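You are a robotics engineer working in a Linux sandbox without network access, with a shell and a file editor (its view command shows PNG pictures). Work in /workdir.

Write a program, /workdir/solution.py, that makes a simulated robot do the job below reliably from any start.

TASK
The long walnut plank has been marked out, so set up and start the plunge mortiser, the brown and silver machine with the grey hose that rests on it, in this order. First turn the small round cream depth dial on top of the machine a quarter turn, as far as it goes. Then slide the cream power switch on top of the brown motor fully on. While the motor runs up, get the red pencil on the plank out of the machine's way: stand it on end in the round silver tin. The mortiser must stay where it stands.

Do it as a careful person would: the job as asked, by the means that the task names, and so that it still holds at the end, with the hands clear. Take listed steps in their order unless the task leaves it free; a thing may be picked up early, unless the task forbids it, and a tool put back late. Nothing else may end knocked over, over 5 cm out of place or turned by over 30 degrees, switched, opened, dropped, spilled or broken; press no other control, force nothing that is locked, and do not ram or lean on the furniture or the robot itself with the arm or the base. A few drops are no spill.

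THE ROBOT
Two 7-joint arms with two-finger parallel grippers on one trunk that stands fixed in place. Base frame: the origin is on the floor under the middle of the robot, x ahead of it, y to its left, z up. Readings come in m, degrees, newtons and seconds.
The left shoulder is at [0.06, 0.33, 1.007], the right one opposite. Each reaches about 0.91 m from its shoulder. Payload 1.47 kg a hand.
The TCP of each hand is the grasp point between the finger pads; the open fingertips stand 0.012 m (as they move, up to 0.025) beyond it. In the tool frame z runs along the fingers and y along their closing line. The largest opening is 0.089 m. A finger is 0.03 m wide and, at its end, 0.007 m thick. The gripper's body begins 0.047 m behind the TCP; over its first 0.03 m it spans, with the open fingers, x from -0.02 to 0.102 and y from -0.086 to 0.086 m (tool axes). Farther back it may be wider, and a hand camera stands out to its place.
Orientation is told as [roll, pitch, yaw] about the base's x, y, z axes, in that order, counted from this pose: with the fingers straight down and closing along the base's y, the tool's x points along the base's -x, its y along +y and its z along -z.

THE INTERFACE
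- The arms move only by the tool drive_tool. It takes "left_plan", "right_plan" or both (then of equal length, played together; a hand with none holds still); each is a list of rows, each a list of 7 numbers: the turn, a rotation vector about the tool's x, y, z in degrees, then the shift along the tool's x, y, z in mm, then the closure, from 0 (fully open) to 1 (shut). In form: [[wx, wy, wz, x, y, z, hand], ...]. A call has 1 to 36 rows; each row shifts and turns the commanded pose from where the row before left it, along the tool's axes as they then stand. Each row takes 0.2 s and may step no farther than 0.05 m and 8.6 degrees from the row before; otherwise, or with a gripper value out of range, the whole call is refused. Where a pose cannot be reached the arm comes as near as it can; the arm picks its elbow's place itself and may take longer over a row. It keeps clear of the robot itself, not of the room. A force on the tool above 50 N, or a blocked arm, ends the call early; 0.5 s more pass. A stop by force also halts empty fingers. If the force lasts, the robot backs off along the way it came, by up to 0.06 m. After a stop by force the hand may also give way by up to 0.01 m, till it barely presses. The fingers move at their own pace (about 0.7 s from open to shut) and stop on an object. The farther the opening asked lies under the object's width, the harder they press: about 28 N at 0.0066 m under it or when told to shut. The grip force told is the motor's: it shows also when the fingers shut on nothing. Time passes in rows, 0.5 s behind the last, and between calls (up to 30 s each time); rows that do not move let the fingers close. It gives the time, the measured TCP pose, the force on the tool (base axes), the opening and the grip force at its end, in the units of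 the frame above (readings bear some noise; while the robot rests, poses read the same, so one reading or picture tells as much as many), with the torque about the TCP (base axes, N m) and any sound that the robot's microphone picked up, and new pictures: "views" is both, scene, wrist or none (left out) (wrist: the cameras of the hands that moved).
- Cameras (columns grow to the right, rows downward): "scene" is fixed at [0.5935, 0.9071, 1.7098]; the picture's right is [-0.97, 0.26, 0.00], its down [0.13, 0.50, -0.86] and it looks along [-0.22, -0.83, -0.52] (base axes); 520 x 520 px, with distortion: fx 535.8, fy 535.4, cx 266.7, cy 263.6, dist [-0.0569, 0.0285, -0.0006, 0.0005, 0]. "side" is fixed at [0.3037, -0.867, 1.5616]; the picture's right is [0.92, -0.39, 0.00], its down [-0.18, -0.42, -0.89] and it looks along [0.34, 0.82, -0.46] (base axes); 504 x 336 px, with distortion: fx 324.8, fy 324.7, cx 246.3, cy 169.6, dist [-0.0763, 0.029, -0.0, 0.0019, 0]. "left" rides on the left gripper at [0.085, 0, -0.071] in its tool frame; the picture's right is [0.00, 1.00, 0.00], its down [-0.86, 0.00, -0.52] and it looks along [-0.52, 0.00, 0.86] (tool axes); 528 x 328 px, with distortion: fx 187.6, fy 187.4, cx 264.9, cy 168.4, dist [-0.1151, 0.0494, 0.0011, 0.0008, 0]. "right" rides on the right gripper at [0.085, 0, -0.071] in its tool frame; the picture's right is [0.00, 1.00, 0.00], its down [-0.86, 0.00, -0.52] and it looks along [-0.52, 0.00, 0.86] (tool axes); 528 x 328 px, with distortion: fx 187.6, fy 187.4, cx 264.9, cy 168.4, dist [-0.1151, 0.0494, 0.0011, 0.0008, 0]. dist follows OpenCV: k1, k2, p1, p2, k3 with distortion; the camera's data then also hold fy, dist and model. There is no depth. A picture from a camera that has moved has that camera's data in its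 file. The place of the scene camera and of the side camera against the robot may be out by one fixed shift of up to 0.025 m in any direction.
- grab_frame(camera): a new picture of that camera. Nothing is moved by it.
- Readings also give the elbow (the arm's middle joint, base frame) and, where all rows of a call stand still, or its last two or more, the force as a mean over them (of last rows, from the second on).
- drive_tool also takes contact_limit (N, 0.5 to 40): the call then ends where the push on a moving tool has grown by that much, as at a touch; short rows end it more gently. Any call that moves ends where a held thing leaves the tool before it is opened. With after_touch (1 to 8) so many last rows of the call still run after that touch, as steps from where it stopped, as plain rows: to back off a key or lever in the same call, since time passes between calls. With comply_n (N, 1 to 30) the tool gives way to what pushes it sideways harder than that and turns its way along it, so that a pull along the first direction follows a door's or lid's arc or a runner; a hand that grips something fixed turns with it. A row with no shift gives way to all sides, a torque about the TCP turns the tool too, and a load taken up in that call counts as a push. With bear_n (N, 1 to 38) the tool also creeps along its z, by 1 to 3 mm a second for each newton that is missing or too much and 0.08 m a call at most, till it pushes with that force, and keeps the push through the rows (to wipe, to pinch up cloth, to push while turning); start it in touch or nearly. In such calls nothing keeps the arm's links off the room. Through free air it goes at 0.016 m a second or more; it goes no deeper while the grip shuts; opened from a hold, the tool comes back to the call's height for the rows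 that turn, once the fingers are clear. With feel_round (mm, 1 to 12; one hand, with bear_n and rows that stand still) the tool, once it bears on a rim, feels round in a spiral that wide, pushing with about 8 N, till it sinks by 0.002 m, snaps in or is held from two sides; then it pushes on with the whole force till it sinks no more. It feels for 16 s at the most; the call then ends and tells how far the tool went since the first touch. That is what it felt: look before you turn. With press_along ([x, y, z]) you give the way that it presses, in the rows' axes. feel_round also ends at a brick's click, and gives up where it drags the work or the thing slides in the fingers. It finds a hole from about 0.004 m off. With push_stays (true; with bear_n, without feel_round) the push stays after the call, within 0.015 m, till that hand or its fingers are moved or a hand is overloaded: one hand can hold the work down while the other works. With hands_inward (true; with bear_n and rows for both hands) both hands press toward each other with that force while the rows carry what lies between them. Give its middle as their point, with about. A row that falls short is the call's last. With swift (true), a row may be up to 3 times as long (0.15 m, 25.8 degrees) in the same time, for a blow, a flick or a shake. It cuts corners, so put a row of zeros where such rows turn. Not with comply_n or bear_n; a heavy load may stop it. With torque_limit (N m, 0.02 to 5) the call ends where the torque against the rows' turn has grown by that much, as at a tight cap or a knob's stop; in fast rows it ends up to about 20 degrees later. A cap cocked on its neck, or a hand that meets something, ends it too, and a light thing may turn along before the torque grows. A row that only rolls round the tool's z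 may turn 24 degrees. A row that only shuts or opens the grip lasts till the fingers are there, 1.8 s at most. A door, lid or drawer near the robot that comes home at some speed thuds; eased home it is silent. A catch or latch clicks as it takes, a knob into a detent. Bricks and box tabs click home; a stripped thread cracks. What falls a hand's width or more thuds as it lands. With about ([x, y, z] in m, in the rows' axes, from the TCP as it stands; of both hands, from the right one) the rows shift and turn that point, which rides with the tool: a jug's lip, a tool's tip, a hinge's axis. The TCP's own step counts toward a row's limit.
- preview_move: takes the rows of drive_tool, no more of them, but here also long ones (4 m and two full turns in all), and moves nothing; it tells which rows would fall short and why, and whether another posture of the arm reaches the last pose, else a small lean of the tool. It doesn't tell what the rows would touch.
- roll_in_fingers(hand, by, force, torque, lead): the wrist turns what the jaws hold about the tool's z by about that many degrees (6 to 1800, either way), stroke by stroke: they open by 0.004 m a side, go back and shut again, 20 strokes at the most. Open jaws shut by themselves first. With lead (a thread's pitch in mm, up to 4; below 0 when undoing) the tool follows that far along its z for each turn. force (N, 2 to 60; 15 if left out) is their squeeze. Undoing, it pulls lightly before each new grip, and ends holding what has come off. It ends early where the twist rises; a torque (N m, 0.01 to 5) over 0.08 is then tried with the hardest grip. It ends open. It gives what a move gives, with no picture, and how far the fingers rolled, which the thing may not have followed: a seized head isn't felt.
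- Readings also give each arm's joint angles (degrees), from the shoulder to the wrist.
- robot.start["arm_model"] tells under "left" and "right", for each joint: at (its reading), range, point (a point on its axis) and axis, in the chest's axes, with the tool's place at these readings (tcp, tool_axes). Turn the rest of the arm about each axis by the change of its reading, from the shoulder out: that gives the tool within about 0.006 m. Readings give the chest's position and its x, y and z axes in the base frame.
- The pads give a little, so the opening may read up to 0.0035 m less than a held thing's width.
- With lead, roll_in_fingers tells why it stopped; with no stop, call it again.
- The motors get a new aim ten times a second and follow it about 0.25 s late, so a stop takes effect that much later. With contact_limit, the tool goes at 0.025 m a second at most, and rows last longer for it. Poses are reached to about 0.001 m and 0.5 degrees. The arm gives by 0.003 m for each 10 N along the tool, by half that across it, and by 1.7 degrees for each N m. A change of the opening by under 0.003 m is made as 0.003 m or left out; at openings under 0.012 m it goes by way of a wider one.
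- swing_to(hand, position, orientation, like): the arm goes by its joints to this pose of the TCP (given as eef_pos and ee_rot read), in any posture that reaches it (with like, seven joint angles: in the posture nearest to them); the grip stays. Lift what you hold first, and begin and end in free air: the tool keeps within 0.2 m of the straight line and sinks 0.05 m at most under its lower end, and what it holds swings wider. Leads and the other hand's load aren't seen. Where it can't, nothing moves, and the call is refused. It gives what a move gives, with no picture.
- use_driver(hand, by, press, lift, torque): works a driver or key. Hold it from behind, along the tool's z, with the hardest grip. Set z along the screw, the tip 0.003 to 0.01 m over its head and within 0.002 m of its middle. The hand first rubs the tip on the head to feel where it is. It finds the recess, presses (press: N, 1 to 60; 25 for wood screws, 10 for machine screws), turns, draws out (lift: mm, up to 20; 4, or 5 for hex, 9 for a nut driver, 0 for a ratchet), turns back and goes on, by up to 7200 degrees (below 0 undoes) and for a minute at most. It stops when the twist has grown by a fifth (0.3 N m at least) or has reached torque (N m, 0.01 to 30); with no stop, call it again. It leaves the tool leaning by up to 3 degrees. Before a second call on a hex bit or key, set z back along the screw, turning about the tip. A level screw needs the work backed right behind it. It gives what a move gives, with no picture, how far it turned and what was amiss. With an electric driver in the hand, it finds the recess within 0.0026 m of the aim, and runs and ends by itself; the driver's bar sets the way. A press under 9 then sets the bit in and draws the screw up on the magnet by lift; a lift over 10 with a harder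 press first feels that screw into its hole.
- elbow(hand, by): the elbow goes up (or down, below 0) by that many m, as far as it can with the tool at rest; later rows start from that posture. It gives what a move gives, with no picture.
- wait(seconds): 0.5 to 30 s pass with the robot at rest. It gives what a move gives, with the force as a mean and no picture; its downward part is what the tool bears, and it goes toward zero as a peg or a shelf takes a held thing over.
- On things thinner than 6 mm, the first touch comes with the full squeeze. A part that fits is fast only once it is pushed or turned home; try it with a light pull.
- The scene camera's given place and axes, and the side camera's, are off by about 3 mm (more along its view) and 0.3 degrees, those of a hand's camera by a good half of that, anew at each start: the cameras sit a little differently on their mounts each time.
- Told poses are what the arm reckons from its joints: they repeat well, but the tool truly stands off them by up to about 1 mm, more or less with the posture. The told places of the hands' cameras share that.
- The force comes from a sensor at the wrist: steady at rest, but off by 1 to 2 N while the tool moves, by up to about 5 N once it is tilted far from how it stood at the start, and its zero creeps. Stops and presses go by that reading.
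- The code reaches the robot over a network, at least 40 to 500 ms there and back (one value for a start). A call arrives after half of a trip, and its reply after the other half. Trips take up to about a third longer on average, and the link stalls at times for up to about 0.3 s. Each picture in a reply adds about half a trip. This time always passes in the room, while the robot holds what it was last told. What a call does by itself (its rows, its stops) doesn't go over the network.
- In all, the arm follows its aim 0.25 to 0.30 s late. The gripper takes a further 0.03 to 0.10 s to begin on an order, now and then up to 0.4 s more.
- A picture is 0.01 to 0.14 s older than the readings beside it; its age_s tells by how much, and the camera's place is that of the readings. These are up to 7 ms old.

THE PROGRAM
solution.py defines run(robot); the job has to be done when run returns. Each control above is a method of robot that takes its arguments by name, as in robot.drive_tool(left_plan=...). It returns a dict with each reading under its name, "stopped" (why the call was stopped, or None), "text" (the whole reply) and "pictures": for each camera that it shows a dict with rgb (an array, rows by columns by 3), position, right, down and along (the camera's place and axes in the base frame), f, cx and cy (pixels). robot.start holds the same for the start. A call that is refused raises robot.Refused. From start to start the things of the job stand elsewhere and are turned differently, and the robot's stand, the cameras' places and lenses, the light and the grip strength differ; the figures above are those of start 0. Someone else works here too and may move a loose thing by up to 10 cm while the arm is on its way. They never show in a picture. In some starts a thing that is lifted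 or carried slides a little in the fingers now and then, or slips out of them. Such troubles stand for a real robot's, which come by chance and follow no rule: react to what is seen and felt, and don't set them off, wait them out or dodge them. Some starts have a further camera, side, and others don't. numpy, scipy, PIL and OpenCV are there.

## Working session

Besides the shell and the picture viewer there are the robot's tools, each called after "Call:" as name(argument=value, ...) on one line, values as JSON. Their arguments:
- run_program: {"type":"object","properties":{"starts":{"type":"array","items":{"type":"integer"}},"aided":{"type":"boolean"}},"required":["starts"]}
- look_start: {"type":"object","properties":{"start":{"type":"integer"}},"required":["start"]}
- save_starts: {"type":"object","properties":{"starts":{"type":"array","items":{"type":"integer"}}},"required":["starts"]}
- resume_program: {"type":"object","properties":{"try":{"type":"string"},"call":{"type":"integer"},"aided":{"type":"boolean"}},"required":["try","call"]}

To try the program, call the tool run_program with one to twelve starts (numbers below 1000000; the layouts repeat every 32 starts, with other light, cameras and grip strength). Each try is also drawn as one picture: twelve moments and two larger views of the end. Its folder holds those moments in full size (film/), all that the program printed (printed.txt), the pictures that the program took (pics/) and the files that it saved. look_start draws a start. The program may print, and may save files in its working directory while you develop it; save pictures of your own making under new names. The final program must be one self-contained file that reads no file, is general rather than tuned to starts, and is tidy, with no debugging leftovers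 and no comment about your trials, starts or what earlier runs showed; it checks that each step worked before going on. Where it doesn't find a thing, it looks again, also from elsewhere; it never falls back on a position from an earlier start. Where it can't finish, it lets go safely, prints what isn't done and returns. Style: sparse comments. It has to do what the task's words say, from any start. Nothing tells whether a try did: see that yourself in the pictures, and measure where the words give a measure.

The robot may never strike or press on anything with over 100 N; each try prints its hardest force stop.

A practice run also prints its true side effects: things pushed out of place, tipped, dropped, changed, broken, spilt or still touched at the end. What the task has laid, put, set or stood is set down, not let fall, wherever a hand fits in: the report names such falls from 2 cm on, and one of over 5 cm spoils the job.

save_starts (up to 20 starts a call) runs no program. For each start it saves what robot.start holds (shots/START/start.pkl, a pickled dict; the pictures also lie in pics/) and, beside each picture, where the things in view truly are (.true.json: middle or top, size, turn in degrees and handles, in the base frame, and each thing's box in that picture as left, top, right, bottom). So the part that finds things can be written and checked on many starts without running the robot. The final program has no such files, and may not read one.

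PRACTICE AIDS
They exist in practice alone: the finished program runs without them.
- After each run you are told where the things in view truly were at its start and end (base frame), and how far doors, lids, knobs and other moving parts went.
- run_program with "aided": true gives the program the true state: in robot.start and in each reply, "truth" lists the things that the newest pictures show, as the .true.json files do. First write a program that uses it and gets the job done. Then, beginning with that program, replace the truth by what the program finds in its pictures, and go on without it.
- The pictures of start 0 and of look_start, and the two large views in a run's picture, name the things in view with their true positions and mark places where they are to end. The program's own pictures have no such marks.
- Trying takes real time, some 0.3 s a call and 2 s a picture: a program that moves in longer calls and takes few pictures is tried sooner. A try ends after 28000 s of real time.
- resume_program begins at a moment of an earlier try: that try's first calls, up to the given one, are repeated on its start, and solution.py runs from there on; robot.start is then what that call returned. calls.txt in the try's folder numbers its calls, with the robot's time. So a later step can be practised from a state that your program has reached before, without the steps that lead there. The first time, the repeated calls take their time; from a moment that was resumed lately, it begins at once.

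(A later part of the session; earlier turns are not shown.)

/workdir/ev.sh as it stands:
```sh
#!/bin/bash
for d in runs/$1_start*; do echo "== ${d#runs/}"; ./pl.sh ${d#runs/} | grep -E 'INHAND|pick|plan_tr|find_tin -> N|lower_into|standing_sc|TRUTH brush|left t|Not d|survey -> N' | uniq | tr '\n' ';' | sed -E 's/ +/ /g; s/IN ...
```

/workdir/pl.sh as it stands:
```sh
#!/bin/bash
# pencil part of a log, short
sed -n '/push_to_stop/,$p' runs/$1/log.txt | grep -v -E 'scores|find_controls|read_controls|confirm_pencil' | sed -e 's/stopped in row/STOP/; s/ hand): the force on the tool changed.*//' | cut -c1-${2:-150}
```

```bash
cd /workdir; cat src/c_plan.py src/d_arm.py
```

```text
# ---------------------------------------------------------------- planning

# Spheres (x, y, z, radius) round the hand, in tool axes from the TCP; the first four are the fingers.
HAND = np.array([(0, s * 0.014, z, 0.017) for s in (-1, 1) for z in (0.012, -0.015)]
                + [(0, s * y, z, r) for s in (-1, 1) for y, z, r in (
                    (0.028, -0.035, 0.017), (0.048, -0.046, 0.017), (0.028, -0.07, 0.030), (0.012, -0.115, 0.040))]
                + [(-0.043, 0, -0.095, 0.027), (0.09, 0, -0.075, 0.025), (0.06, 0, -0.1, 0.015)]
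                + [(0, 0, z, 0.041) for z in (-0.16, -0.21, -0.255)])
# Rounded blocks (x from, x to, y from, y to, top, radius) round the mortiser, in its frame.
MORTISER = np.array([(-0.28, 0.06, -0.02, 0.02, -0.030, 0.030),       # motor
                     (0.07, 0.12, -0.052, 0.052, 0.005, 0.012),       # bridge
                     (0.13, 0.24, -0.04, 0.04, -0.020, 0.020),        # fence and knob
                     (0.055, 0.055, -0.066, -0.066, -0.042, 0.009),   # fence lock
                     (-0.05, 0.04, -0.068, -0.068, -0.094, 0.019),    # dust nozzle
                     (-0.22, -0.05, -0.072, -0.072, -0.091, 0.023),   # hose cuff
                     (-0.27, -0.22, -0.06, 0.15, -0.015, 0.022),      # hose loop
                     (-0.20, 0.30, 0.15, 0.45, -0.050, 0.020)])       # hose run
DETOUR_COST = 20.0


@dataclass
class Bench:
    machine: Frame
    tin: np.ndarray = None

    @property
    def plank(self):
        return self.machine.origin[2] - DIAL_ABOVE_PLANK

    def headroom(self, points):
        """From each point to the plank or to the bench under it."""
        above = points[..., 2] - self.plank
        return np.minimum(np.hypot(past_edge(self.machine, points).clip(0), above.clip(0)), above + PLANK_THICKNESS)

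    def distance(self, points):
        """From each point to the mortiser or the tin."""
        x, y, z = np.moveaxis(self.machine.to_local(points)[..., None], -2, 0)
        x0, x1, y0, y1, top, radius = MORTISER.T
        outside = (x - x.clip(x0, x1)) ** 2 + (y - y.clip(y0, y1)) ** 2 + (z - top).clip(0) ** 2
        distance = (np.sqrt(outside) - radius).min(-1)
        if self.tin is not None:
            d = points - self.tin
            side = np.linalg.norm(d[..., :2], axis=-1) - TIN_RADIUS - 0.002
            distance = np.minimum(distance, np.hypot(side.clip(0), d[..., 2].clip(0)))
        return distance


def wrist_point(shoulder, tips, axes):
    z = axes[..., 2]
    flange = tips - (TIP + FLANGE_LENGTH) * z
    out = flange - shoulder
    across = out - (out * z).sum(-1, keepdims=True) * z
    return flange - WRIST_OFFSET * across / (np.linalg.norm(across, axis=-1, keepdims=True) + 1e-9)


def stretch(shoulder, tips, axes):
    return np.linalg.norm(wrist_point(shoulder, tips, axes) - shoulder, axis=-1)


def hand_clearance(bench, tips, axes):
    """Least room round the hand; the fingers are free to touch what lies under them."""
    centres = tips[..., None, :] + np.einsum("...ij,kj->...ki", axes, HAND[:, :3] - (0, 0, TIP))
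    over_plank = (centres[..., 4:, 2] - HAND[4:, 3]).min(-1) - bench.plank
    room = bench.headroom(centres) - HAND[:, 3]
    beside = np.minimum(room[..., 4:].min(-1), past_edge(bench.machine, tips))
    above = np.where(tips[..., 2] > bench.plank - 0.01, over_plank, beside)
    return np.minimum((bench.distance(centres) - HAND[:, 3]).min(-1), above)


def twist(axes):
    """The bearing of the camera's side once the tool's tilt is taken out."""
    x, z = axes[..., 0], axes[..., 2]
    level = x[..., :2] + z[..., :2] * (x[..., 2] / (1 - z[..., 2]))[..., None]
    return bearing(level)


def wrist_bend(wrist, axes):
    """Degrees by which the tool is bent down from the forearm and sideways; `wrist` counts from the shoulder."""
    reach = np.linalg.norm(wrist, axis=-1, keepdims=True)
    outward = heading(bearing(wrist))
    corner = np.arccos(((reach ** 2 + FOREARM ** 2 - UPPER_ARM ** 2) / (2 * reach * FOREARM)).clip(-1, 1))
    pitch = np.arcsin(wrist[..., 2:] / reach) - corner - np.radians(FOREARM_KINK)
    under = np.sin(pitch) * outward - np.cos(pitch) * UP
    return [np.degrees(np.arcsin((way * axes[..., 2]).sum(-1).clip(-1, 1))) for way in (under, np.cross(outward, UP))]


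def pose_cost(bench, shoulder, tips, axes):
    """Large where a pose is cramped, near a limit of the arm, or out of the question (inf)."""
    roll = abs(wrap(twist(axes) - bearing(tips - shoulder)))
    wrist = wrist_point(shoulder, tips, axes) - shoulder
    reach, inner = np.linalg.norm(wrist, axis=-1), np.linalg.norm(wrist[..., :2], axis=-1)
    down, sideways = wrist_bend(wrist, axes)
    clear = hand_clearance(bench, tips, axes)
    excess = np.array([(reach - 0.615) / 0.02, (0.33 - inner) / 0.08, (0.03 - clear) / 0.012, (roll - 120) / 30,
                       (24 - np.hypot(down.clip(0), sideways)) / 7, (5 - down) / 10])
    possible = (reach < ARM_STRETCH) & (inner > 0.18) & (clear > 0.008) & (roll < 160)
    return np.where(possible, (excess.clip(0) ** 2).sum(0), np.inf)


def cheapest(cost):
    return np.argsort(cost)[:np.isfinite(cost).sum()]


@dataclass
class Hold:
    """The pencil in the hand, in tool axes from between the fingertips: its free end and the way to it."""
    end: np.ndarray
    along: np.ndarray

    def points(self, tips, axes):
        local = self.end - np.linspace(0, PENCIL_LENGTH, 9)[:, None] * self.along
        return tips[..., None, :] + np.einsum("...ij,kj->...ki", axes, local)


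@dataclass
class Grasp:
    cost: float
    tip: np.ndarray
    axes: np.ndarray
    hold: Hold
    kind: tuple


def grasps(bench, shoulder, pencil):
    """Ways to take the pencil, cheapest first; the fingers lean toward its free end."""
    options = np.array(list(itertools.product((1, -1), (0.052, 0.040, 0), (0, 8, 15, 22, 29, 35, 42, 50, 58),
                                              (0, 4, -4, 8, -8), (0, 12, -12, 24, -24), (0, 180))), float)
    way, offset, tilt, side, swivel, camera = options.T
    yaw = bearing(pencil.along) + 90 * (1 - way) + swivel
    free = heading(yaw)
    axes = turn(free, side) @ turn(heading(yaw - 90), tilt) @ turn(UP, yaw + camera + 180) @ TOOL_DOWN
    place = pencil.middle - (way * offset)[:, None] * pencil.along
    tips = place + np.outer(abs(axes[:, 2, 0]) * FINGER_HALF_WIDTH - PENCIL_RADIUS, UP)
    cost = np.maximum(pose_cost(bench, shoulder, tips, axes), pose_cost(bench, shoulder, tips + 0.02 * UP, axes))
    cost += (side / 4) ** 2 + (swivel / 10) ** 2 + ((tilt - 15) / 20) ** 2 + (offset == 0.040) + 6 * (camera == 0)
    # Closing at an angle swings the pencil round; it needs room for that and must stay off the plank's edge.
    middles = place + offset[:, None] * free
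    swept = middles[:, None] + np.linspace(-0.09, 0.09, 10)[:, None] * free[:, None]
    cramped = (bench.distance(swept).min(1) < 0.012) | (abs(past_edge(bench.machine, middles)) < 0.01)
    cost[(swivel != 0) & cramped] = np.inf
    for i in cheapest(cost):
        hold = Hold(axes[i].T @ (middles[i] + PENCIL_LENGTH / 2 * free[i] - tips[i]), axes[i].T @ free[i])
        yield Grasp(cost[i], tips[i], axes[i], hold, (offset[i], tilt[i], camera[i]))


@dataclass
class Insertion:
    cost: float
    tip: np.ndarray
    axes: np.ndarray
    down: np.ndarray


def insertions(bench, shoulder, hold):
    """Poses with the pencil's free end on the tin's floor, cheapest first."""
    toward, lean = np.array(list(itertools.product(np.arange(-180, 180, 10.0), (0.0, 6.0, 12.0)))).T
    level = unit(UP - hold.along * hold.along[2])
    in_tool = np.array([hold.along, level, np.cross(hold.along, level)])
    back = turn(heading(toward - 90), -lean)
    down, ahead = back @ -UP, np.einsum("nij,nj->ni", back, heading(toward))
    axes = np.stack([down, ahead, np.cross(down, ahead)], -1) @ in_tool
    foot = bench.tin - (TIN_HEIGHT - TIN_FLOOR) * UP + (down - down * UP) * 0.04
    tips = foot - axes @ hold.end
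    cost = np.maximum(pose_cost(bench, shoulder, tips, axes), pose_cost(bench, shoulder, tips - 0.11 * down, axes))
    tilt = np.degrees(np.arccos(-axes[:, 2, 2]))
    cost += (wrap(toward - bearing(bench.tin - shoulder)) / 45) ** 2 + (lean / 12) ** 2 + ((tilt - 70) / 8).clip(0) ** 2
    cost[tilt > 84] = np.inf
    return [Insertion(cost[i], tips[i], axes[i], down[i]) for i in cheapest(cost)]


def beside_tin(bench, shoulder, way_in, hold, origin):
    """Fingertip places that hold the pencil upright just over the plank with the tin in the camera's sight."""
    aside = 0.075 * heading(np.arange(0, 360, 22.5))
    tips = way_in.tip + aside + 0.018 * UP
    middles = hold.points(tips, way_in.axes)[:, 4]
    forward = heading(bearing(way_in.axes[:, 2]))
    cost = pose_cost(bench, shoulder, tips, np.broadcast_to(way_in.axes, (len(tips), 3, 3)))
    cost += ((past_edge(bench.machine, middles) + PLANK_HALF_WIDTH) / 0.04) ** 2
    cost += (aside @ forward / 0.02).clip(0) ** 2 + np.linalg.norm(middles - origin, axis=1) / 0.03
    return tips[cheapest(cost)]


@dataclass
class Plan:
    """Who takes the pencil and how; if not `direct`, it is only put down again in a better place."""
    cost: float
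    arm: object
    grasp: Grasp
    direct: bool


def plan_transfer(bench, arms, pencil, failures):
    """The easiest way to bring the pencil into the tin, or None."""
    best = None
    for arm in arms:
        known = {}
        for grasp in grasps(bench, arm.shoulder, pencil):
            if best and grasp.cost > best.cost:
                break
            if grasp.kind not in known:
                known[grasp.kind] = min([i.cost for i in insertions(bench, arm.shoulder, grasp.hold)] + [DETOUR_COST])
            cost = grasp.cost + known[grasp.kind] + 2 * failures[arm.side, grasp.kind]
            if best is None or cost < best.cost:
                best = Plan(cost, arm, grasp, known[grasp.kind] < DETOUR_COST)
    return best


def resting_pose(bench, arms, shoulder, grasp):
    """A pose that lays the held pencil on the plank where it is easy to take again, or None."""
    spots = grid(PLANK_MIDDLE + np.array([-0.03, 0, 0.03]), np.arange(-0.66, -0.15, 0.03), PENCIL_RADIUS - DIAL_ABOVE_PLANK)
    middles, swing = (np.array(v) for v in zip(*itertools.product(
        bench.machine.to_base(spots.reshape(-1, 3)), (0, 25, -25, 50, -50))))
    axes, hold = turn(UP, swing) @ grasp.axes, grasp.hold
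    tips = middles - axes @ (hold.end - PENCIL_LENGTH / 2 * hold.along)
    room = bench.distance(hold.points(tips, axes)).min(1)
    cost = np.maximum(pose_cost(bench, shoulder, tips, axes), pose_cost(bench, shoulder, tips + 0.03 * UP, axes))
    cost += ((0.08 - room) / 0.02).clip(0) ** 2 + (swing / 40) ** 2 + np.linalg.norm(tips - grasp.tip, axis=1) / 0.1
    cost[room < 0.035] = np.inf

    def total(i):
        plan = plan_transfer(bench, arms, Pencil(middles[i], axes[i] @ hold.along), Counter())
        return cost[i] + (plan.cost if plan else 2 * DETOUR_COST)

    return min(((total(i), tips[i], axes[i]) for i in cheapest(cost)[:12]), key=lambda c: c[0], default=(None,))[1:]


def within_reach(shoulder, tips, axes):
    """The axes, tilted outward about the fingertips as far as the arm's length demands."""
    hinge = heading(bearing(tips - shoulder) - 90)
    for _ in range(8):
        axes = turn(hinge, (stretch(shoulder, tips, axes) - ARM_STRETCH).clip(0, 0.04) / 0.0047) @ axes
    return axes


def blend(shoulder, start, goal):
    """Poses from start to goal; the hand rolls the way round that the wrist allows."""
    ends = []
    for tip, axes in (start, goal):
        z = axes[:, 2]
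        lean = np.degrees(np.arccos(np.clip(-z[2], -1, 1))) * heading(bearing(z))
        radial = bearing(tip - shoulder)
        ends.append(np.r_[tip, radial + wrap(twist(axes) - radial), lean])
    change = ends[1] - ends[0]
    count = int(max(np.linalg.norm(change[:3]) / 0.02, np.linalg.norm(change[3:]) / 5)) + 2
    way = np.linspace(*ends, count)
    hinges = np.cross(way[:, 4:], UP)
    return way[:, :3], turn(hinges, 1) @ turn(UP, way[:, 3] + 180) @ TOOL_DOWN


def route(bench, shoulder, start, goal, hold=None, margin=0.03):
    """Poses from above the start to above the goal that pass over whatever is in the way."""
    tips, axes = blend(shoulder, start, goal)
    steps = np.arange(len(tips))
    if hold:
        # A carried pencil stays over the middle of the plank.
        astray = bench.machine.to_local(hold.points(tips, axes)[:, 4])[:, 0] - PLANK_MIDDLE
        leeway = 0.012 * (np.minimum(steps, steps[::-1]) - 1).clip(0)
        tips -= np.outer(astray.clip(-leeway, leeway), heading(bench.machine.yaw))
    raised = tips[:, None] + np.arange(0, 0.3, 0.005)[:, None] * UP
    leaned = within_reach(shoulder, raised, np.repeat(axes[:, None], raised.shape[1], 1))
    lowest = raised[..., 2] - finger_drop(leaned, 0.03)
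    room = hand_clearance(bench, raised, leaned)
    if hold:
        points = hold.points(raised, leaned)
        room = np.minimum(room, bench.distance(points).min(-1) - PENCIL_RADIUS)
        lowest = np.minimum(lowest, points[..., 2].min(-1) - PENCIL_RADIUS)
    free = (room > margin) & (lowest > bench.plank + 0.015)
    if not free.any(1).all():
        raise Failed("there is no free way for the hand")
    heights = raised[np.arange(len(tips)), free.argmax(1), 2]
    heights = (heights - 0.02 * (abs(steps[:, None] - steps) - 1).clip(0)).max(1)
    tips[:, 2] = np.minimum(np.maximum.accumulate(heights), np.maximum.accumulate(heights[::-1])[::-1])
    return list(zip(tips, within_reach(shoulder, tips, axes)))


# ---------------------------------------------------------------- the arms

class Arm:
    """One arm. Its poses are the point midway between the fingertips and the tool's axes."""

    def __init__(self, robot, side):
        self.robot, self.side = robot, side
        self.outward = 1 if side == "left" else -1
        self.shoulder = np.add(robot.start["arm_model"][side]["point"][0], robot.start["chest position"])
        self.opening = FULL_OPENING
        self.camera_offset = np.zeros(3)
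        self.unfolded = False
        self.clicked = False
        self.read(robot.start)
        self.tip, self.axes = self.measured

    def read(self, reply):
        axes = Rotation.from_euler("xyz", reply[f"{self.side}_ee_rot"], degrees=True).as_matrix() @ TOOL_DOWN
        self.measured = reply[f"{self.side}_eef_pos"] + TIP * axes[:, 2], axes
        self.force = np.array(reply.get(f"{self.side}_mean force", reply[f"{self.side}_wrist_force"]))
        self.torque = np.array(reply[f"{self.side}_ft_torque"])
        self.width = reply[f"{self.side}_width"]
        self.clicked |= any("heard" in line and "click" in line for line in reply.get("text", "").splitlines())

    def drive(self, poses, **options):
        """One row for each pose; tells why it stopped early, or None."""
        for first in range(0, len(poses), 36):
            rows, (tip, axes) = [], (self.tip, self.axes)
            for next_tip, next_axes in poses[first:first + 36]:
                shift = axes.T @ (next_tip - tip - TIP * (next_axes[:, 2] - axes[:, 2]))
                row = [*rotation_between(axes, next_axes), *1000 * shift, 1 - self.opening / FULL_OPENING]
                rows.append([float(value) for value in row])
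                tip, axes = next_tip, next_axes
            reply = self.robot.drive_tool(**{f"{self.side}_plan": rows}, **options)
            self.read(reply)
            self.tip, self.axes = self.measured if reply["stopped"] else (tip, axes)
            if reply["stopped"]:
                return reply["stopped"]
        return None

    def follow(self, way, step=0.03, angle=7.0, rest=2, **options):
        """Straight from pose to pose, in rows of at most `step` and `angle`, then `rest` still rows."""
        poses, (tip, axes) = [], (self.tip, self.axes)
        for next_tip, next_axes in way:
            twirl = rotation_between(axes, next_axes)
            count = int(np.ceil(max(np.linalg.norm(next_tip - tip) / step, np.linalg.norm(twirl) / angle) - 1e-6))
            poses += [(tip + s * (next_tip - tip), axes @ turn(twirl, s)) for s in np.linspace(0, 1, count + 1)[1:]]
            tip, axes = next_tip, next_axes
        return self.drive(poses + [(tip, axes)] * rest, **options)

    def shift(self, by, **options):
        return self.follow([(self.tip + by, self.axes)], **options)

    def touch(self, by, limit=3.0, step=0.002):
        """Creep until something is felt; tells whether it was."""
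        return self.shift(by, step=step, rest=0, contact_limit=limit) is not None

    def grip(self, opening):
        if opening != self.opening:
            self.opening = opening
            self.follow([], rest=2)

    def travel(self, bench, tip, axes, hold=None, land=False):
        """Over all obstacles to a pose; without `land` it stays as far above it as they demand."""
        self.unfold()
        way = route(bench, self.shoulder, (self.tip, self.axes), (tip, axes), hold)
        way += [(tip, axes)] * land
        stopped = self.follow(way, rest=3)
        if stopped and hold and not self.holds_pencil():
            return
        tip, axes = self.measured
        if stopped or np.linalg.norm(tip - self.tip) > 0.01 or np.linalg.norm(rotation_between(axes, self.axes)) > 5:
            self.tip, self.axes = self.measured
            raise Failed(f"the {self.side} arm did not get where it was sent")

    def rest_pose(self):
        yaw = 15.0 * self.outward
        return self.shoulder + 0.36 * heading(yaw) + 0.28 * UP, tool_axes(yaw, 15.0)

    def unfold(self):
        """Into the posture with the camera outward, from which the wrist can roll both ways."""
        if self.unfolded:
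            return
        tip, axes = self.rest_pose()
        reply = self.robot.swing_to(
            hand=self.side, position=(tip - TIP * axes[:, 2]).tolist(),
            orientation=Rotation.from_matrix(axes @ TOOL_DOWN).as_euler("xyz", degrees=True).tolist(),
            like=[-15.0, -10.0, 0.0, 75.0, 0.0, 100.0, 0.0])
        self.read(reply)
        if reply["stopped"]:
            self.tip, self.axes = self.measured
            raise Failed(f"the {self.side} arm was stopped: {reply['stopped']}")
        self.tip, self.axes, self.unfolded = tip, axes, True

    def holds_pencil(self):
        return self.opening == 0 and 0.003 < self.width < 0.013

    def picture(self):
        tip, axes = self.measured
        view = View(self.robot.grab_frame(camera=self.side)["pictures"][self.side], axes @ self.camera_offset)
        view.hide_hand(tip - TIP * axes[:, 2], axes, self.width)
        return view

    def look_down(self, bench, point, height, yaw):
        """A picture from `height` straight above a point, or as nearly so as the arm reaches."""
        radial = bearing(point - self.shoulder)
        axes = tool_axes(radial + np.clip(wrap(yaw - radial), -70, 70), CAMERA_SLANT)
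        tip = point + height * UP - axes @ (CAMERA_AT - (0, 0, TIP))
        while stretch(self.shoulder, tip, turn(heading(radial - 90), 15) @ axes) > ARM_STRETCH:
            tip = tip - 0.01 * unit((tip - self.shoulder) * (1, 1, 0))
        self.travel(bench, tip, axes)
        self.grip(FULL_OPENING)
        return self.picture()
```

```bash
cd /workdir; cat src/e_job.py hooks.py
```

```text
# ---------------------------------------------------------------- the job

class Job:
    def __init__(self, robot):
        self.robot = robot
        self.arms = [Arm(robot, "left"), Arm(robot, "right")]
        self.arm = None
        self.bench = Bench(Frame(np.array([0.7, 0.0, SEARCH_HEIGHT]), 0.0))
        self.held = None
        self.bar_at_start = self.slider_off = None

    def use(self, arm):
        """Make this the working arm, with the other one out of its way."""
        if self.arm not in (None, arm):
            self.arm.travel(self.bench, *self.arm.rest_pose())
        for each in self.arms:
            each.unfold()
        self.arm = arm
        return arm

    def nearest(self, point):
        return min(self.arms, key=lambda arm: np.linalg.norm(point - arm.shoulder))

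    # The mortiser

    def mortiser_guesses(self):
        for camera in ("scene", "side"):
            if camera in self.robot.start["pictures"]:
                yield from find_mortiser(View(self.robot.start["pictures"][camera]))
        for spot in ((0.62, 0.2), (0.62, -0.15), (0.5, -0.5), (0.5, 0.55)):
            point = np.array([*spot, SEARCH_HEIGHT])
            arm = self.use(self.nearest(point))
            yield from find_mortiser(arm.look_down(self.bench, point, 0.32, bearing(point - arm.shoulder)))

    def locate_mortiser(self):
        for guess in self.mortiser_guesses():
            # The dial is turned best by an arm that reaches along the machine.
            arm = self.use(min(self.arms, key=lambda a: np.linalg.norm(guess.origin - a.shoulder)
                               + 0.0005 * abs(wrap(bearing(guess.origin - a.shoulder) - guess.yaw))))
            self.bench = Bench(guess)
            closer = find_mortiser(arm.look_down(self.bench, guess.origin, 0.25, guess.yaw))
            if closer and self.measure_mortiser(closer[0]):
                return
        raise Failed("the mortiser was not found")

    def measure_mortiser(self, machine):
        """Pictures with the hand rolled three ways give the controls' place and the camera's own offset."""
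        arm, sightings = self.arm, []
        self.bench = Bench(machine)
        middle = machine.to_base([-0.015, 0, 0])
        for roll in (-45, 45, 0):
            view = arm.look_down(self.bench, middle, 0.17, bearing(middle - arm.shoulder) + roll)
            controls = find_controls(view, machine)
            if controls:
                sightings.append((arm.measured[1], controls))
        if len(sightings) < 2:
            return False
        self.bench.machine = fit_mortiser(sightings, machine.origin[2])[0]
        self.bench.machine, offset, self.slider_off = fit_mortiser(sightings, self.feel_height())
        arm.camera_offset = arm.camera_offset + offset
        self.bar_at_start = self.bench.machine.yaw + wrap(sightings[-1][1].bar_yaw - self.bench.machine.yaw, 180)
        return True

    def feel_height(self):
        """The height of the dial's bar, by a touch with shut fingers."""
        arm, machine = self.arm, self.bench.machine
        axes = self.fork_axes(machine.origin, machine.yaw)
        self.come_down(machine.origin, axes, 0.0, 0.018)
        if not arm.touch(-0.045 * UP):
            raise Failed("the dial was not felt")
        height = arm.tip[2] - 0.014 * abs(axes[2, 0]) - 0.004 * abs(axes[2, 1])
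        self.lift_fork()
        return height

    def read_controls(self):
        """How far the dial is turned (degrees) and the switch is slid (m)."""
        machine = self.bench.machine
        for height, roll in ((0.17, 0), (0.2, 30), (0.2, -30)):
            view = self.arm.look_down(self.bench, machine.to_base([-0.015, 0, 0]), height, machine.yaw + roll)
            controls = find_controls(view, machine)
            if controls:
                switch = view.on_level(controls.switch, machine.origin[2] - SWITCH_BELOW_BAR)
                return (45 + wrap(controls.bar_yaw - machine.yaw - 45, 180),
                        self.slider_off - (controls.dial - switch) @ heading(machine.yaw))
        raise Failed("the mortiser's controls are not in sight")

    def fork_axes(self, point, yaw):
        return within_reach(self.arm.shoulder, point + 0.008 * UP, tool_axes(yaw))

    def come_down(self, point, axes, opening, above):
        arm = self.arm
        arm.travel(self.bench, point + 0.03 * UP, axes)
        arm.grip(opening)
        arm.follow([(point + above * UP, within_reach(arm.shoulder, point + above * UP, axes))], step=0.008)

    def lower_fork(self, point, axes, opening, floor):
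        """Bring the fingers down astride a bar until they feel what it stands on; tells whether they did."""
        arm = self.arm
        self.come_down(point, axes, opening, 0.003 + finger_drop(axes, opening))
        felt = arm.touch((floor - 0.008 - arm.tip[2]) * UP)
        depth = arm.tip[2]
        arm.follow([(np.array([*point[:2], depth + 0.0012]), axes)])
        return felt and depth < floor + 0.006

    def lift_fork(self):
        arm = self.arm
        tip = arm.tip + 0.02 * UP
        arm.follow([(tip, within_reach(arm.shoulder, tip, arm.axes))], step=0.005, rest=0)

    def turn_dial(self):
        arm, machine = self.arm, self.bench.machine
        turned = self.bar_at_start - machine.yaw
        for opening in (0.014, 0.015, 0.013):
            axes = self.fork_axes(machine.origin, machine.yaw + turned)
            floor = machine.origin[2] - BAR_HEIGHT + 0.015 * np.linalg.norm(axes[:2, 2])
            at_stop = self.lower_fork(machine.origin, axes, opening, floor) and self.twist_to_stop(turned)
            self.lift_fork()
            turned, _ = self.read_controls()
            if turned > (86 if at_stop else 88.5):
                return
        raise Failed(f"the dial stands at {turned:.0f} degrees")

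    def twist_to_stop(self, turned):
        """Roll the fingers on until the dial clicks home or resists; tells whether it did."""
        arm, tip, axes = self.arm, self.arm.tip, self.arm.axes
        force, torque, arm.clicked = arm.force, arm.torque, False

        def roll_to(angle):
            pose = tip, axes @ turn(UP, turned - angle)
            return arm.follow([pose], angle=4.0, contact_limit=7.0, torque_limit=0.3)

        for angle in [a for a in (45, 80, 85, *np.arange(88, 121, 2)) if a > turned]:
            home = arm.clicked
            stopped = roll_to(angle)
            resists = np.linalg.norm((arm.force - force)[:2]) > 3.2 or torque[2] - arm.torque[2] > 0.045
            if angle > 85 and (home or resists) or stopped:
                break
        roll_to(angle - 8)
        return angle > 85 and (arm.clicked or resists)

    def slide_switch(self):
        arm, machine, slid = self.arm, self.bench.machine, 0.0
        forward = heading(machine.yaw)
        for opening in (0.016, 0.018, 0.016):
            ridge = machine.to_base([slid + RIDGE_AHEAD - SWITCH_BEHIND_DIAL, 0, -0.003])
            yaw = machine.yaw + 90 * np.sign(wrap(bearing(ridge - arm.shoulder) - machine.yaw))
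            axes = self.fork_axes(ridge + (SWITCH_TRAVEL - slid) * forward, yaw)
            floor = machine.origin[2] - PLATE_BELOW_BAR + finger_drop(axes, opening)
            at_stop = self.lower_fork(ridge, axes, opening, floor) and self.push_to_stop(forward, SWITCH_TRAVEL - slid)
            self.lift_fork()
            turned, slid = self.read_controls()
            if turned < 86:
                raise Failed("the dial has turned back")
            if slid > SWITCH_TRAVEL - (0.002 if at_stop else 0.0007):
                return
        raise Failed(f"the switch is slid by {1000 * slid:.0f} mm only")

    def push_to_stop(self, forward, distance):
        """Push on until the switch clicks home or resists; tells whether it did."""
        arm, tip, force, arm.clicked = self.arm, self.arm.tip, self.arm.force, False
        for reach in np.arange(distance, distance + 0.0105, 0.001):
            home = arm.clicked
            stopped = arm.follow([(tip + reach * forward, arm.axes)], step=0.001, contact_limit=7.0)
            resists = (force - arm.force) @ forward > 4.0
            if home or resists or stopped:
                break
        arm.shift(-0.004 * forward, step=0.001, rest=0)
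        return arm.clicked or resists

    # The pencil

    def look_at_plank(self, point, height):
        machine = self.bench.machine
        spot = point - 0.035 * heading(machine.yaw)
        spot[2] = self.bench.plank
        return self.arm.look_down(self.bench, spot, height, machine.yaw)

    def survey(self):
        """Look along the plank from one place after another; gives the pencil and notes the tin."""
        machine, pencil, tin = self.bench.machine, None, None
        for y in (-0.36, -0.22, -0.52, -0.68, 0.25):
            spot = machine.to_base([PLANK_MIDDLE, y, 0])
            self.use(self.nearest(spot))
            views = [self.look_at_plank(spot, 0.40)]
            glimpse = None if pencil else find_pencil(views[0], machine)
            if glimpse:
                views.append(self.look_at_plank(glimpse.middle, 0.31))
                pencil = confirm_pencil(views[1], glimpse, 0.04)
            for view in views:
                tin = find_tin(view, machine) if tin is None else tin
            if pencil and tin is not None:
                self.bench.tin = tin
                return pencil
        raise Failed(f"the {'tin' if pencil else 'pencil'} was not found")

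    def stow_pencil(self):
        failures = Counter()
        for _ in range(10):
            pencil = self.survey()
            plan = plan_transfer(self.bench, self.arms, pencil, failures)
            if plan is None:
                raise Failed("the pencil lies out of reach")
            failures[plan.arm.side, plan.grasp.kind] += 1
            self.use(plan.arm)
            try:
                carried = self.pick(pencil, plan.grasp) and plan.direct
                if carried:
                    self.insert()
            except Failed:
                carried = False
            self.put_down()
            if carried and self.stands():
                return
        raise Failed("the pencil did not stay in the hand or the tin")

    def pick(self, pencil, grasp):
        """Take the pencil; tells whether it is in the hand."""
        arm = self.arm
        arm.grip(PICK_OPENING)
        arm.travel(self.bench, grasp.tip + 0.04 * UP, grasp.axes)
        seen = confirm_pencil(arm.picture(), pencil, 0.02)
        if seen is None:
            return False
        across = np.cross(UP, seen.along)
        tip = grasp.tip + across * (across @ (seen.middle - grasp.tip))
        arm.follow([(tip + 0.03 * UP, grasp.axes), (tip + 0.014 * UP, grasp.axes)], step=0.005, contact_limit=6.0)
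        if arm.tip[2] < tip[2] + 0.016:
            arm.touch(-0.022 * UP, 2.5)
        sunk = tip[2] - arm.measured[0][2]
        if sunk < -0.006 or confirm_pencil(arm.picture(), seen, 0.03) is None:
            arm.shift(0.02 * UP)
            return False
        self.pinch()
        if arm.holds_pencil():
            self.held = replace(grasp, hold=Hold(grasp.hold.end + sunk * grasp.axes[2], grasp.hold.along))
            arm.shift(0.015 * UP, step=0.005)
        return arm.holds_pencil()

    def pinch(self):
        """Shut the fingers by stages, so that a slanted pair can follow the wood down as it closes."""
        arm = self.arm
        base = arm.tip - (finger_drop(arm.axes, arm.opening) + 0.0006) * UP
        for opening in (0.024, 0.018, 0.013, 0.0):
            arm.opening = opening
            arm.follow([(base + finger_drop(arm.axes, max(opening - 0.005, 0.008)) * UP, arm.axes)], rest=1)
        arm.follow([], rest=2)

    def insert(self):
        """Carry the pencil low to the tin, make sure of the tin, and set the pencil on its floor."""
        arm, bench, hold = self.arm, self.bench, self.held.hold
        for attempt in range(3):
            ways_in = insertions(bench, arm.shoulder, hold)
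            stops = beside_tin(bench, arm.shoulder, ways_in[0], hold, arm.tip) if ways_in else []
            if len(stops) <= attempt:
                return
            arm.travel(bench, stops[attempt], ways_in[0].axes, hold)
            if not arm.holds_pencil():
                return
            tin = find_tin(arm.picture(), bench.machine, bench.tin)
            if tin is None and attempt < 2:
                continue
            moved = 0 * UP if tin is None else tin - bench.tin
            bench.tin = bench.tin + moved
            if np.linalg.norm(moved) < 0.02 and self.lower_into_tin(replace(ways_in[0], tip=ways_in[0].tip + moved)):
                return

    def lower_into_tin(self, way_in):
        """Tells whether the pencil is out of the hand."""
        arm, above = self.arm, way_in.tip - 0.11 * way_in.down
        arm.travel(self.bench, above, way_in.axes, self.held.hold, land=True)
        if arm.holds_pencil() and not arm.touch(0.09 * way_in.down, 3.0, 0.005):
            arm.touch(0.04 * way_in.down, 2.5)
        if arm.holds_pencil() and (way_in.tip - arm.tip) @ way_in.down > 0.04:
            arm.follow([(above, way_in.axes)], step=0.01)
            return False
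        arm.grip(0.024)
        self.held = None
        back = arm.tip - 0.08 * arm.axes[:, 2]
        arm.follow([(back, arm.axes), (back + 0.04 * UP, arm.axes)], step=0.01)
        return True

    def put_down(self):
        """Lay the pencil on the plank if it is still in the hand."""
        arm, held, self.held = self.arm, self.held, None
        if held and arm.holds_pencil():
            pose = resting_pose(self.bench, self.arms, arm.shoulder, held) or (held.tip, held.axes)
            arm.travel(self.bench, pose[0] + 0.015 * UP, pose[1], held.hold, land=True)
            arm.touch(-0.025 * UP, 2.5)
        if arm.opening == 0:
            arm.grip(0.02)
            arm.shift(0.02 * UP, step=0.01)

    def stands(self):
        views = []
        for aside in ((0, 0.13), (0, -0.13), (-0.1, 0), (0.06, 0.06)):
            spot = self.bench.tin + turn(UP, self.bench.machine.yaw)[:, :2] @ aside
            views.append(self.look_at_plank(spot, 0.40))
            if len(views) > 1 and standing_score(views, self.bench.tin) > 0.1:
                return True
        return False

    def finish(self):
        """Empty hands, clear of everything."""
        if self.arm:
            self.put_down()
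            self.arm.travel(self.bench, *self.arm.rest_pose())


def run(robot):
    job = Job(robot)
    steps = [("turning the depth dial", job.turn_dial),
             ("sliding the power switch on", job.slide_switch),
             ("standing the pencil in the tin", job.stow_pencil)]
    try:
        job.locate_mortiser()
        while steps:
            steps[0][1]()
            steps.pop(0)
    except (Failed, robot.Refused) as error:
        print(f"Not done: {', '.join(name for name, _ in steps)} ({error}).")
    try:
        job.finish()
    except (Failed, robot.Refused) as error:
        print(f"Not done: drawing the hands back ({error}).")


# ---- dev hooks
import sys, time as _time, os as _os
_LOG=open('log.txt','w');_print=print
def print(*a):
    _print(*a,file=_LOG,flush=True)
    if str(a[0]).startswith(('Not','END')): _print(*a)
_T={'t':0,'truth':{},'n':0}
def _fmt(x):
    if isinstance(x,View): return 'View'
    if isinstance(x,np.ndarray): return 'R' if x.shape==(3,3) else str(x.round(4).tolist())
    if isinstance(x,(float,np.floating)): return f'{x:.4g}'
    if isinstance(x,(list,tuple)): return '('+','.join(map(_fmt,x[:4]))+')'
    if isinstance(x,Arm): return x.side
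    if hasattr(x,'__dataclass_fields__'): return type(x).__name__[0]+'<'+' '.join(_fmt(getattr(x,k)) for k in x.__dataclass_fields__)+'>'
    return str(x)
def _wrap(f,name):
    def g(*a,**k):
        r=f(*a,**k);print(f"{_T['t']:.0f} {name} -> {_fmt(r)}");return r
    return g
for _n in 'find_mortiser find_controls fit_mortiser find_pencil find_tin standing_score find_hold plan_shift confirm_pencil'.split():
    if _n in globals(): globals()[_n]=_wrap(globals()[_n],_n)
_pt=plan_transfer
def plan_transfer(b,a,p,f):
    r=_pt(b,a,p,f)
    if sys._getframe(1).f_code.co_name!='total': print('plan_transfer',None if r is None else (round(r.cost,1),r.arm.side,[float(x) for x in r.grasp.kind],'side',round(np.degrees(np.arcsin(r.grasp.axes[2,1]))),'swivel',round(wrap(bearing(r.grasp.axes@r.grasp.hold.along)-bearing(p.along),180)),r.direct))
    return r
_fl=fit_length
def fit_length(*a):
    r=_fl(*a);_T['fl']=r[0];return r
_cp=confirm_pencil
def confirm_pencil(v,p,s):
    r=_cp(v,p,s);print('   confirm score',round(_T['fl'],2),None if r is None else (1000*Frame(p.middle,bearing(p.along)).to_local(r.middle)).round(1));return r
for _n in 'feel_height read_controls lower_fork twist_to_stop push_to_stop pick insert stands survey lower_into_tin'.split():
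    if hasattr(Job,_n): setattr(Job,_n,_wrap(getattr(Job,_n),_n))
_ranked=ranked
def ranked(fits):
    r=_ranked(fits)
    if 2<len(r)<10: print('   scores',[round(float(f[0]),2) for f in r[:3]])
    return r
class _Robot:
    def __init__(s,r): s.r=r;s.start=r.start;s.Refused=r.Refused;s.note(r.start)
    def note(s,r):
        _T['t']=r.get('time_s',_T['t'])
        for t in r.get('truth') or []:
            old=_T['truth'].get(t['name']);_T['truth'][t['name']]=t
            key=lambda t:[t.get(k) for k in ('centre','top','yaw','tilt','now') if k in t]
            if t['name'] in ('pencil','brush pot','depth stop dial','mortiser power switch') and (old is None or key(old)!=key(t)): print('   TRUTH',t['name'],key(t))
        j=_T.get('job');p=[t for t in r.get('truth') or [] if t['name']=='pencil']
        if j and j.held and p:
            tip,ax=j.arm.measured;p=p[0]
            print('   INHAND centre',(1000*ax.T@(np.array(p['centre'])-tip)).round(0),'model',(1000*(j.held.hold.end-.086*j.held.hold.along)).round(0))
    def __getattr__(s,n):
        def f(**k):
            j=_T.get('job')
            if n=='drive_tool' and j and j.held and 'truth' in s.start and WATCH: k['views']='scene'
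            r=getattr(s.r,n)(**k);_T['n']+=1
            if n!='grab_frame' and n!='preview_move':
                h=k.get('hand') or ('left' if 'left_plan' in k else 'right')
                extra=[l for l in r['text'].split('\n') if 'heard' in l or 'short' in l or 'reach' in l or 'slid' in l or 'slip' in l]
                print(f"  #{_T['n']} {r['time_s']:.0f} {n[:5]} {h[0]} {len(k.get(h+'_plan',[]))} p{np.round(r[h+'_eef_pos'],4).tolist()} q{np.round(r[h+'_joint angles']).astype(int).tolist()} F{r.get(h+'_mean force',r[h+'_wrist_force'])} Tz{r[h+'_ft_torque'][2]} w{r[h+'_width']} {(r['stopped'] or '')[:70]} {extra or ''}")
                if j:
                    a=[a for a in j.arms if a.side==h][0];a.read(r)
            s.note(r);return r
        return f
_init=Job.__init__
def _i(s,robot): _init(s,robot);_T['job']=s
Job.__init__=_i
_run=run
def run(robot):
    _run(_Robot(robot));print('END t',_T['t'],'calls',_T['n'])
WATCH=True
```

```bash
cd /workdir; ./ev.sh 017; ./pl.sh 017_start44 170; ls runs/017_start44 runs/017_start44/pics | head -80
```

```text
== 017_start36
plan_transfer (npfloat64(119), 'right', [0052, 290, 1800], 'side', -8, 'swivel', -24, npTrue_);  [-43 5 30] model [-43 1 29];136 pick -> True;  [-42 2 28] ;  [-42 3 28] ;  [-42 3 29] ;  [-42 2 28] ;  [-46 -12 42] ;157 lower_into_tin -> True;167 standing_score -> 03386;
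== 017_start44
plan_transfer (npfloat64(62), 'right', [004, 00, 1800], 'side', 0, 'swivel', 0, npTrue_);  [-40 1 -3] model [-40 -0 -4];130 pick -> True;  [-41 -0 -4] ;136 find_tin -> None;  [-41 -0 -4] ;137 find_tin -> None;  [-40 -0 -4] ;139 find_tin -> None;  [-41 -0 -3] ; TRUTH brush pot [[073, -014, 0953], -280];  [-41 0 -4] ;  [-48 -2 4] ;154 lower_into_tin -> True;164 standing_score -> 03561;
== 017_start49
plan_transfer (npfloat64(55), 'right', [0052, 220, 1800], 'side', 0, 'swivel', -12, npTrue_);  [-46 1 22] model [-48 0 20];190 pick -> True;  [-45 0 23] ;  [-46 1 23] ;  [-45 0 24] ;  [-46 -0 23] ;  [-45 0 23] ;  [-63 -2 7] ;222 lower_into_tin -> True;233 standing_score -> 01774;
== 017_start54
plan_transfer (npfloat64(23), 'right', [0052, 220, 1800], 'side', 0, 'swivel', 0, npTrue_);132 pick -> False;plan_transfer (npfloat64(53), 'right', [0052, 80, 1800], 'side', 0, 'swivel', 0, npTrue_);  [-51 0 5] model [-52 0 5];166 pick -> True;  [-51 0 5] ;174 find_tin -> None;  [-51 -0 6] ;  [-51 -0 5] ;176 find_tin -> None;  [-51 -0 5] ;178 find_tin -> None;  [-52 -1 5] ;  [-51 -0 5] ;  [-59 3 16] ;195 lower_into_tin -> True;206 standing_score -> 02782;
== 017_start61
122 find_tin -> None;plan_transfer (npfloat64(42), 'right', [0052, 290, 1800], 'side', 0, 'swivel', -12, npTrue_);  [-45 -1 30] model [-44 0 28];149 pick -> True;  [-44 -10 107] ;166 standing_score -> 0002828;170 standing_score -> 0002832;174 standing_score -> 0002832;178 find_tin -> None;186 find_tin -> None;plan_transfer (npfloat64(19), 'right', [0052, 220, 1800], 'side', 0, 'swivel', 0, npTrue_);201 pick -> False;211 find_tin -> None;plan_transfer (npfloat64(20), 'right', [0052, 150, 1800], 'side', 0, 'swivel', 0, npTrue_);  [-50 -0 14] ;238 pick -> True;  [-122 -12 120] ;257 standing_score -> 0002671;261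 standing_score -> 0002671;265 standing_score -> 0003316;272 find_tin -> None;278 find_tin -> None;plan_transfer (npfloat64(27), 'right', [0052, 80, 1800], 'side', 0, 'swivel', 0, npTrue_);  [-54 -0 2] ;306 pick -> True;  [-54 -0 3] ;313 find_tin -> None;  [-54 0 2] ;315 find_tin -> None;  [-54 0 3] ;318 find_tin -> None;  [-54 0 3] ;  [-54 -0 2] ;  [-54 -0 3] ;  [-61 2 16] ;335 lower_into_tin -> True;348 standing_score -> 02248;
== 017_start62
plan_transfer (npfloat64(58), 'right', [0052, 220, 1800], 'side', 4, 'swivel', 12, npTrue_);  [-47 -2 22] model [-47 -0 21];138 pick -> True;  [-47 -1 22] ;145 find_tin -> None;  [-47 -1 22] ;148 find_tin -> None;  [-47 -1 22] ;  [-48 -1 22] ;  [-47 -1 21] ;  [-47 -1 22] ;  [-50 2 35] ;166 lower_into_tin -> True;177 standing_score -> 03134;
91 push_to_stop -> True
  #46 92 drive l 4 p[0.6016, 0.1358, 1.112] q[14, 23, 9, 62, -4, 94, -68] F[-0.2, 0.0, 0.0] Tz-0.01 w0.0156  
  #47 98 drive l 24 p[0.5794, 0.1353, 1.1415] q[18, -6, 6, 106, -14, 52, 31] F[0.39, 0.09, 0.42] Tz-0.03 w0.0156  
  #48 99 drive l 2 p[0.5794, 0.1353, 1.1414] q[18, -6, 6, 106, -14, 52, 31] F[0.35, 0.07, 0.43] Tz-0.02 w0.0887  
  #50 104 drive l 23 p[0.4026, 0.4213, 1.3113] q[7, -20, -14, 81, -7, 104, 6] F[0.0, 0.07, 0.22] Tz-0.01 w0.0887  
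  #51 109 drive r 18 p[0.6056, -0.2243, 1.2486] q[-2, -3, 15, 86, -6, 67, 14] F[-1.93, 0.1, -0.39] Tz-0.01 w0.0887  
109 find_pencil -> P<[0.6522, -0.2458, 0.9535] [0.9917, 0.1287, 0.0] 1>
  #53 111 drive r 8 p[0.5814, -0.2462, 1.1737] q[-3, -13, 12, 108, -3, 54, 11] F[-2.03, 0.22, -0.6] Tz-0.03 w0.0887  
   confirm score 0.29 [1.  0.4 0. ]
111 find_tin -> [0.7315, -0.1406, 1.0395]
111 survey -> P<[0.6532, -0.2453, 0.9535] [0.9917, 0.1287, 0.0] 1>
plan_transfer (np.float64(6.2), 'right', [0.04, 0.0, 180.0], 'side', 0, 'swivel', 0, np.True_)
  #55 114 drive r 2 p[0.5811, -0.2464, 1.1735] q[-3, -13, 12, 108, -3, 54, 11] F[-1.99, 0.31, -0.44] Tz-0.05 w0.0316  
  #56 117 drive r 13 p[0.6928, -0.2403, 1.0304] q[1, 38, 12, 54, -8, 89, 4] F[-0.52, 0.33, 0.01] Tz-0.02 w0.0316  
   confirm score 0.34 [-4.   0.1  0. ]
  #58 120 drive r 12 p[0.6922, -0.2408, 0.9882] q[0, 36, 12, 64, -7, 81, 4] F[-0.65, 0.47, 0.16] Tz-0.01 w0.0316  
  #59 122 drive r 11 p[0.6921, -0.2402, 0.9745] q[0, 36, 12, 67, -7, 78, 5] F[-0.8, 0.5, 0.5] Tz-0.02 w0.0316 STOP 9 (right
   confirm score 0.33 [ 0.  -0.1  0. ]
  #61 124 drive r 2 p[0.6922, -0.2404, 0.9748] q[0, 36, 12, 67, -7, 78, 5] F[-0.7, 0.5, 2.8] Tz-0.03 w0.0241  
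  #62 125 drive r 1 p[0.6921, -0.2401, 0.9749] q[0, 36, 12, 67, -7, 78, 5] F[-0.7, 0.41, 2.72] Tz-0.01 w0.0187  
  #63 126 drive r 1 p[0.6921, -0.2402, 0.9748] q[0, 36, 12, 67, -7, 78, 5] F[-0.46, 0.32, 2.67] Tz-0.03 w0.0109  
  #64 128 drive r 1 p[0.692, -0.2402, 0.9746] q[0, 36, 12, 67, -7, 78, 5] F[-0.47, 0.27, 2.78] Tz-0.02 w0.0075  
  #65 128 drive r 2 p[0.692, -0.2402, 0.9746] q[0, 36, 12, 67, -7, 78, 5] F[-0.39, 0.28, 2.69] Tz-0.03 w0.0075  
  #66 130 drive r 5 p[0.6931, -0.2403, 0.9884] q[0, 36, 12, 64, -7, 81, 4] F[-0.75, 0.21, 0.13] Tz-0.02 w0.0075  
   TRUTH pencil [[0.653, -0.246, 0.967], 7.0, 0]
   INHAND centre [-40.   1.  -3.] model [-40.  -0.  -4.]
130 pick -> True
  #67 136 drive r 24 p[0.6774, -0.1921, 1.0991] q[34, 14, -4, 105, -88, 67, 116] F[-1.19, -2.86, 2.67] Tz0.4 w0.0071  
   TRUTH pencil [[0.687, -0.2, 1.055], -38.0, 78]
   INHAND centre [-41.  -0.  -4.] model [-40.  -0.  -4.]
   INHAND centre [-41.  -0.  -4.] model [-40.  -0.  -4.]
136 find_tin -> None
  #69 137 drive r 5 p[0.6606, -0.1682, 1.0991] q[36, 14, -2, 105, -86, 70, 116] F[-1.53, -2.97, 2.63] Tz0.46 w0.0071  
   TRUTH pencil [[0.67, -0.176, 1.055], -38.0, 78]
   INHAND centre [-41.  -0.  -4.] model [-40.  -0.  -4.]
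   INHAND centre [-41.  -0.  -4.] model [-40.  -0.  -4.]
137 find_tin -> None
  #71 139 drive r 5 p[0.6547, -0.1391, 1.0989] q[38, 16, 0, 102, -85, 74, 116] F[-1.33, -2.55, 2.67] Tz0.37 w0.0071  
   TRUTH pencil [[0.664, -0.147, 1.055], -38.0, 78]
   INHAND centre [-40.  -0.  -4.] model [-40.  -0.  -4.]
   INHAND centre [-40.  -0.  -4.] model [-40.  -0.  -4.]
139 find_tin -> None
  #73 142 drive r 13 p[0.7476, -0.1534, 1.1888] q[32, 27, -2, 75, -80, 68, 98] F[-1.35, -3.01, 2.48] Tz0.44 w0.0071  
   TRUTH pencil [[0.757, -0.161, 1.144], -39.0, 78]
   INHAND centre [-41.  -0.  -3.] model [-40.  -0.  -4.]
  #74 147 drive r 18 p[0.7328, -0.1412, 1.1] q[35, 28, -3, 85, -84, 68, 110] F[-1.3, -2.7, 2.9] Tz0.41 w0.0071  
   TRUTH pencil [[0.742, -0.149, 1.055], -39.0, 78]
   INHAND centre [-41.  -0.  -3.] model [-40.  -0.  -4.]
  #75 150 drive r 20 p[0.7302, -0.1391, 1.0828] q[35, 29, -3, 87, -85, 68, 112] F[-1.0, -2.4, 3.7] Tz0.38 w0.0071 STOP 12 (right
   TRUTH pencil [[0.739, -0.147, 1.038], -39.0, 78]
   TRUTH brush pot [[0.73, -0.14, 0.953], -28.0]
   INHAND centre [-41.   0.  -4.] model [-40.  -0.  -4.]
  #76 151 drive r 2 p[0.7302, -0.1392, 1.0827] q[35, 29, -3, 87, -85, 68, 112] F[-1.16, -2.44, 3.01] Tz0.37 w0.0241  
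   TRUTH pencil [[0.745, -0.149, 1.03], -38.0, 62]
   INHAND centre [-48.  -2.   4.] model [-40.  -0.  -4.]
  #77 154 drive r 14 p[0.6699, -0.0891, 1.1396] q[42, 22, 0, 87, -81, 78, 108] F[-1.4, -2.49, 2.73] Tz0.4 w0.0241  
154 lower_into_tin -> True
154 insert -> None
  #78 158 drive r 18 p[0.6586, -0.011, 1.2441] q[25, 29, 18, 45, -28, 79, 37] F[-2.07, 0.56, -0.26] Tz-0.07 w0.0241  
  #79 160 drive r 2 p[0.6586, -0.0109, 1.244] q[25, 29, 18, 45, -28, 79, 37] F[-2.07, 0.44, -0.38] Tz-0.06 w0.0887  
  #81 164 drive r 17 p[0.6601, -0.2696, 1.2444] q[-3, 6, 11, 76, -6, 67, 8] F[-1.76, 0.34, -0.26] Tz-0.07 w0.0887  
164 standing_score -> 0.3561
164 stands -> True
  #83 169 drive r 20 p[0.4007, -0.4204, 1.3098] q[-12, -20, -2, 83, -1, 102, 1] F[-0.84, 0.55, 0.12] Tz-0.03 w0.0887  
END t 168.8 calls 83
runs/017_start44:
calls.txt
film
film.png
log.txt
pics
printed.txt
solution.py

runs/017_start44/pics:
000_left.json
000_left.png
000_right.json
000_right.png
000_scene.json
000_scene.png
000_side.json
000_side.png
005_left.json
005_left.png
008_left.json
008_left.png
011_left.json
011_left.png
013_left.json
013_left.png
045_left.json
045_left.png
064_left.json
064_left.png
068_right.json
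068_right.png
071_right.json
071_right.png
074_right.json
074_right.png
078_right.json
078_right.png
085_scene.json
085_scene.png
086_scene.json
086_scene.png
087_right.json
087_right.png
088_scene.json
088_scene.png
089_right.json
089_right.png
090_scene.json
090_scene.png
091_right.json
091_right.png
092_scene.json
092_scene.png
093_scene.json
093_scene.png
094_scene.json
094_scene.png
095_scene.json
095_scene.png
100_right.json
100_right.png
102_right.json
102_right.png
```

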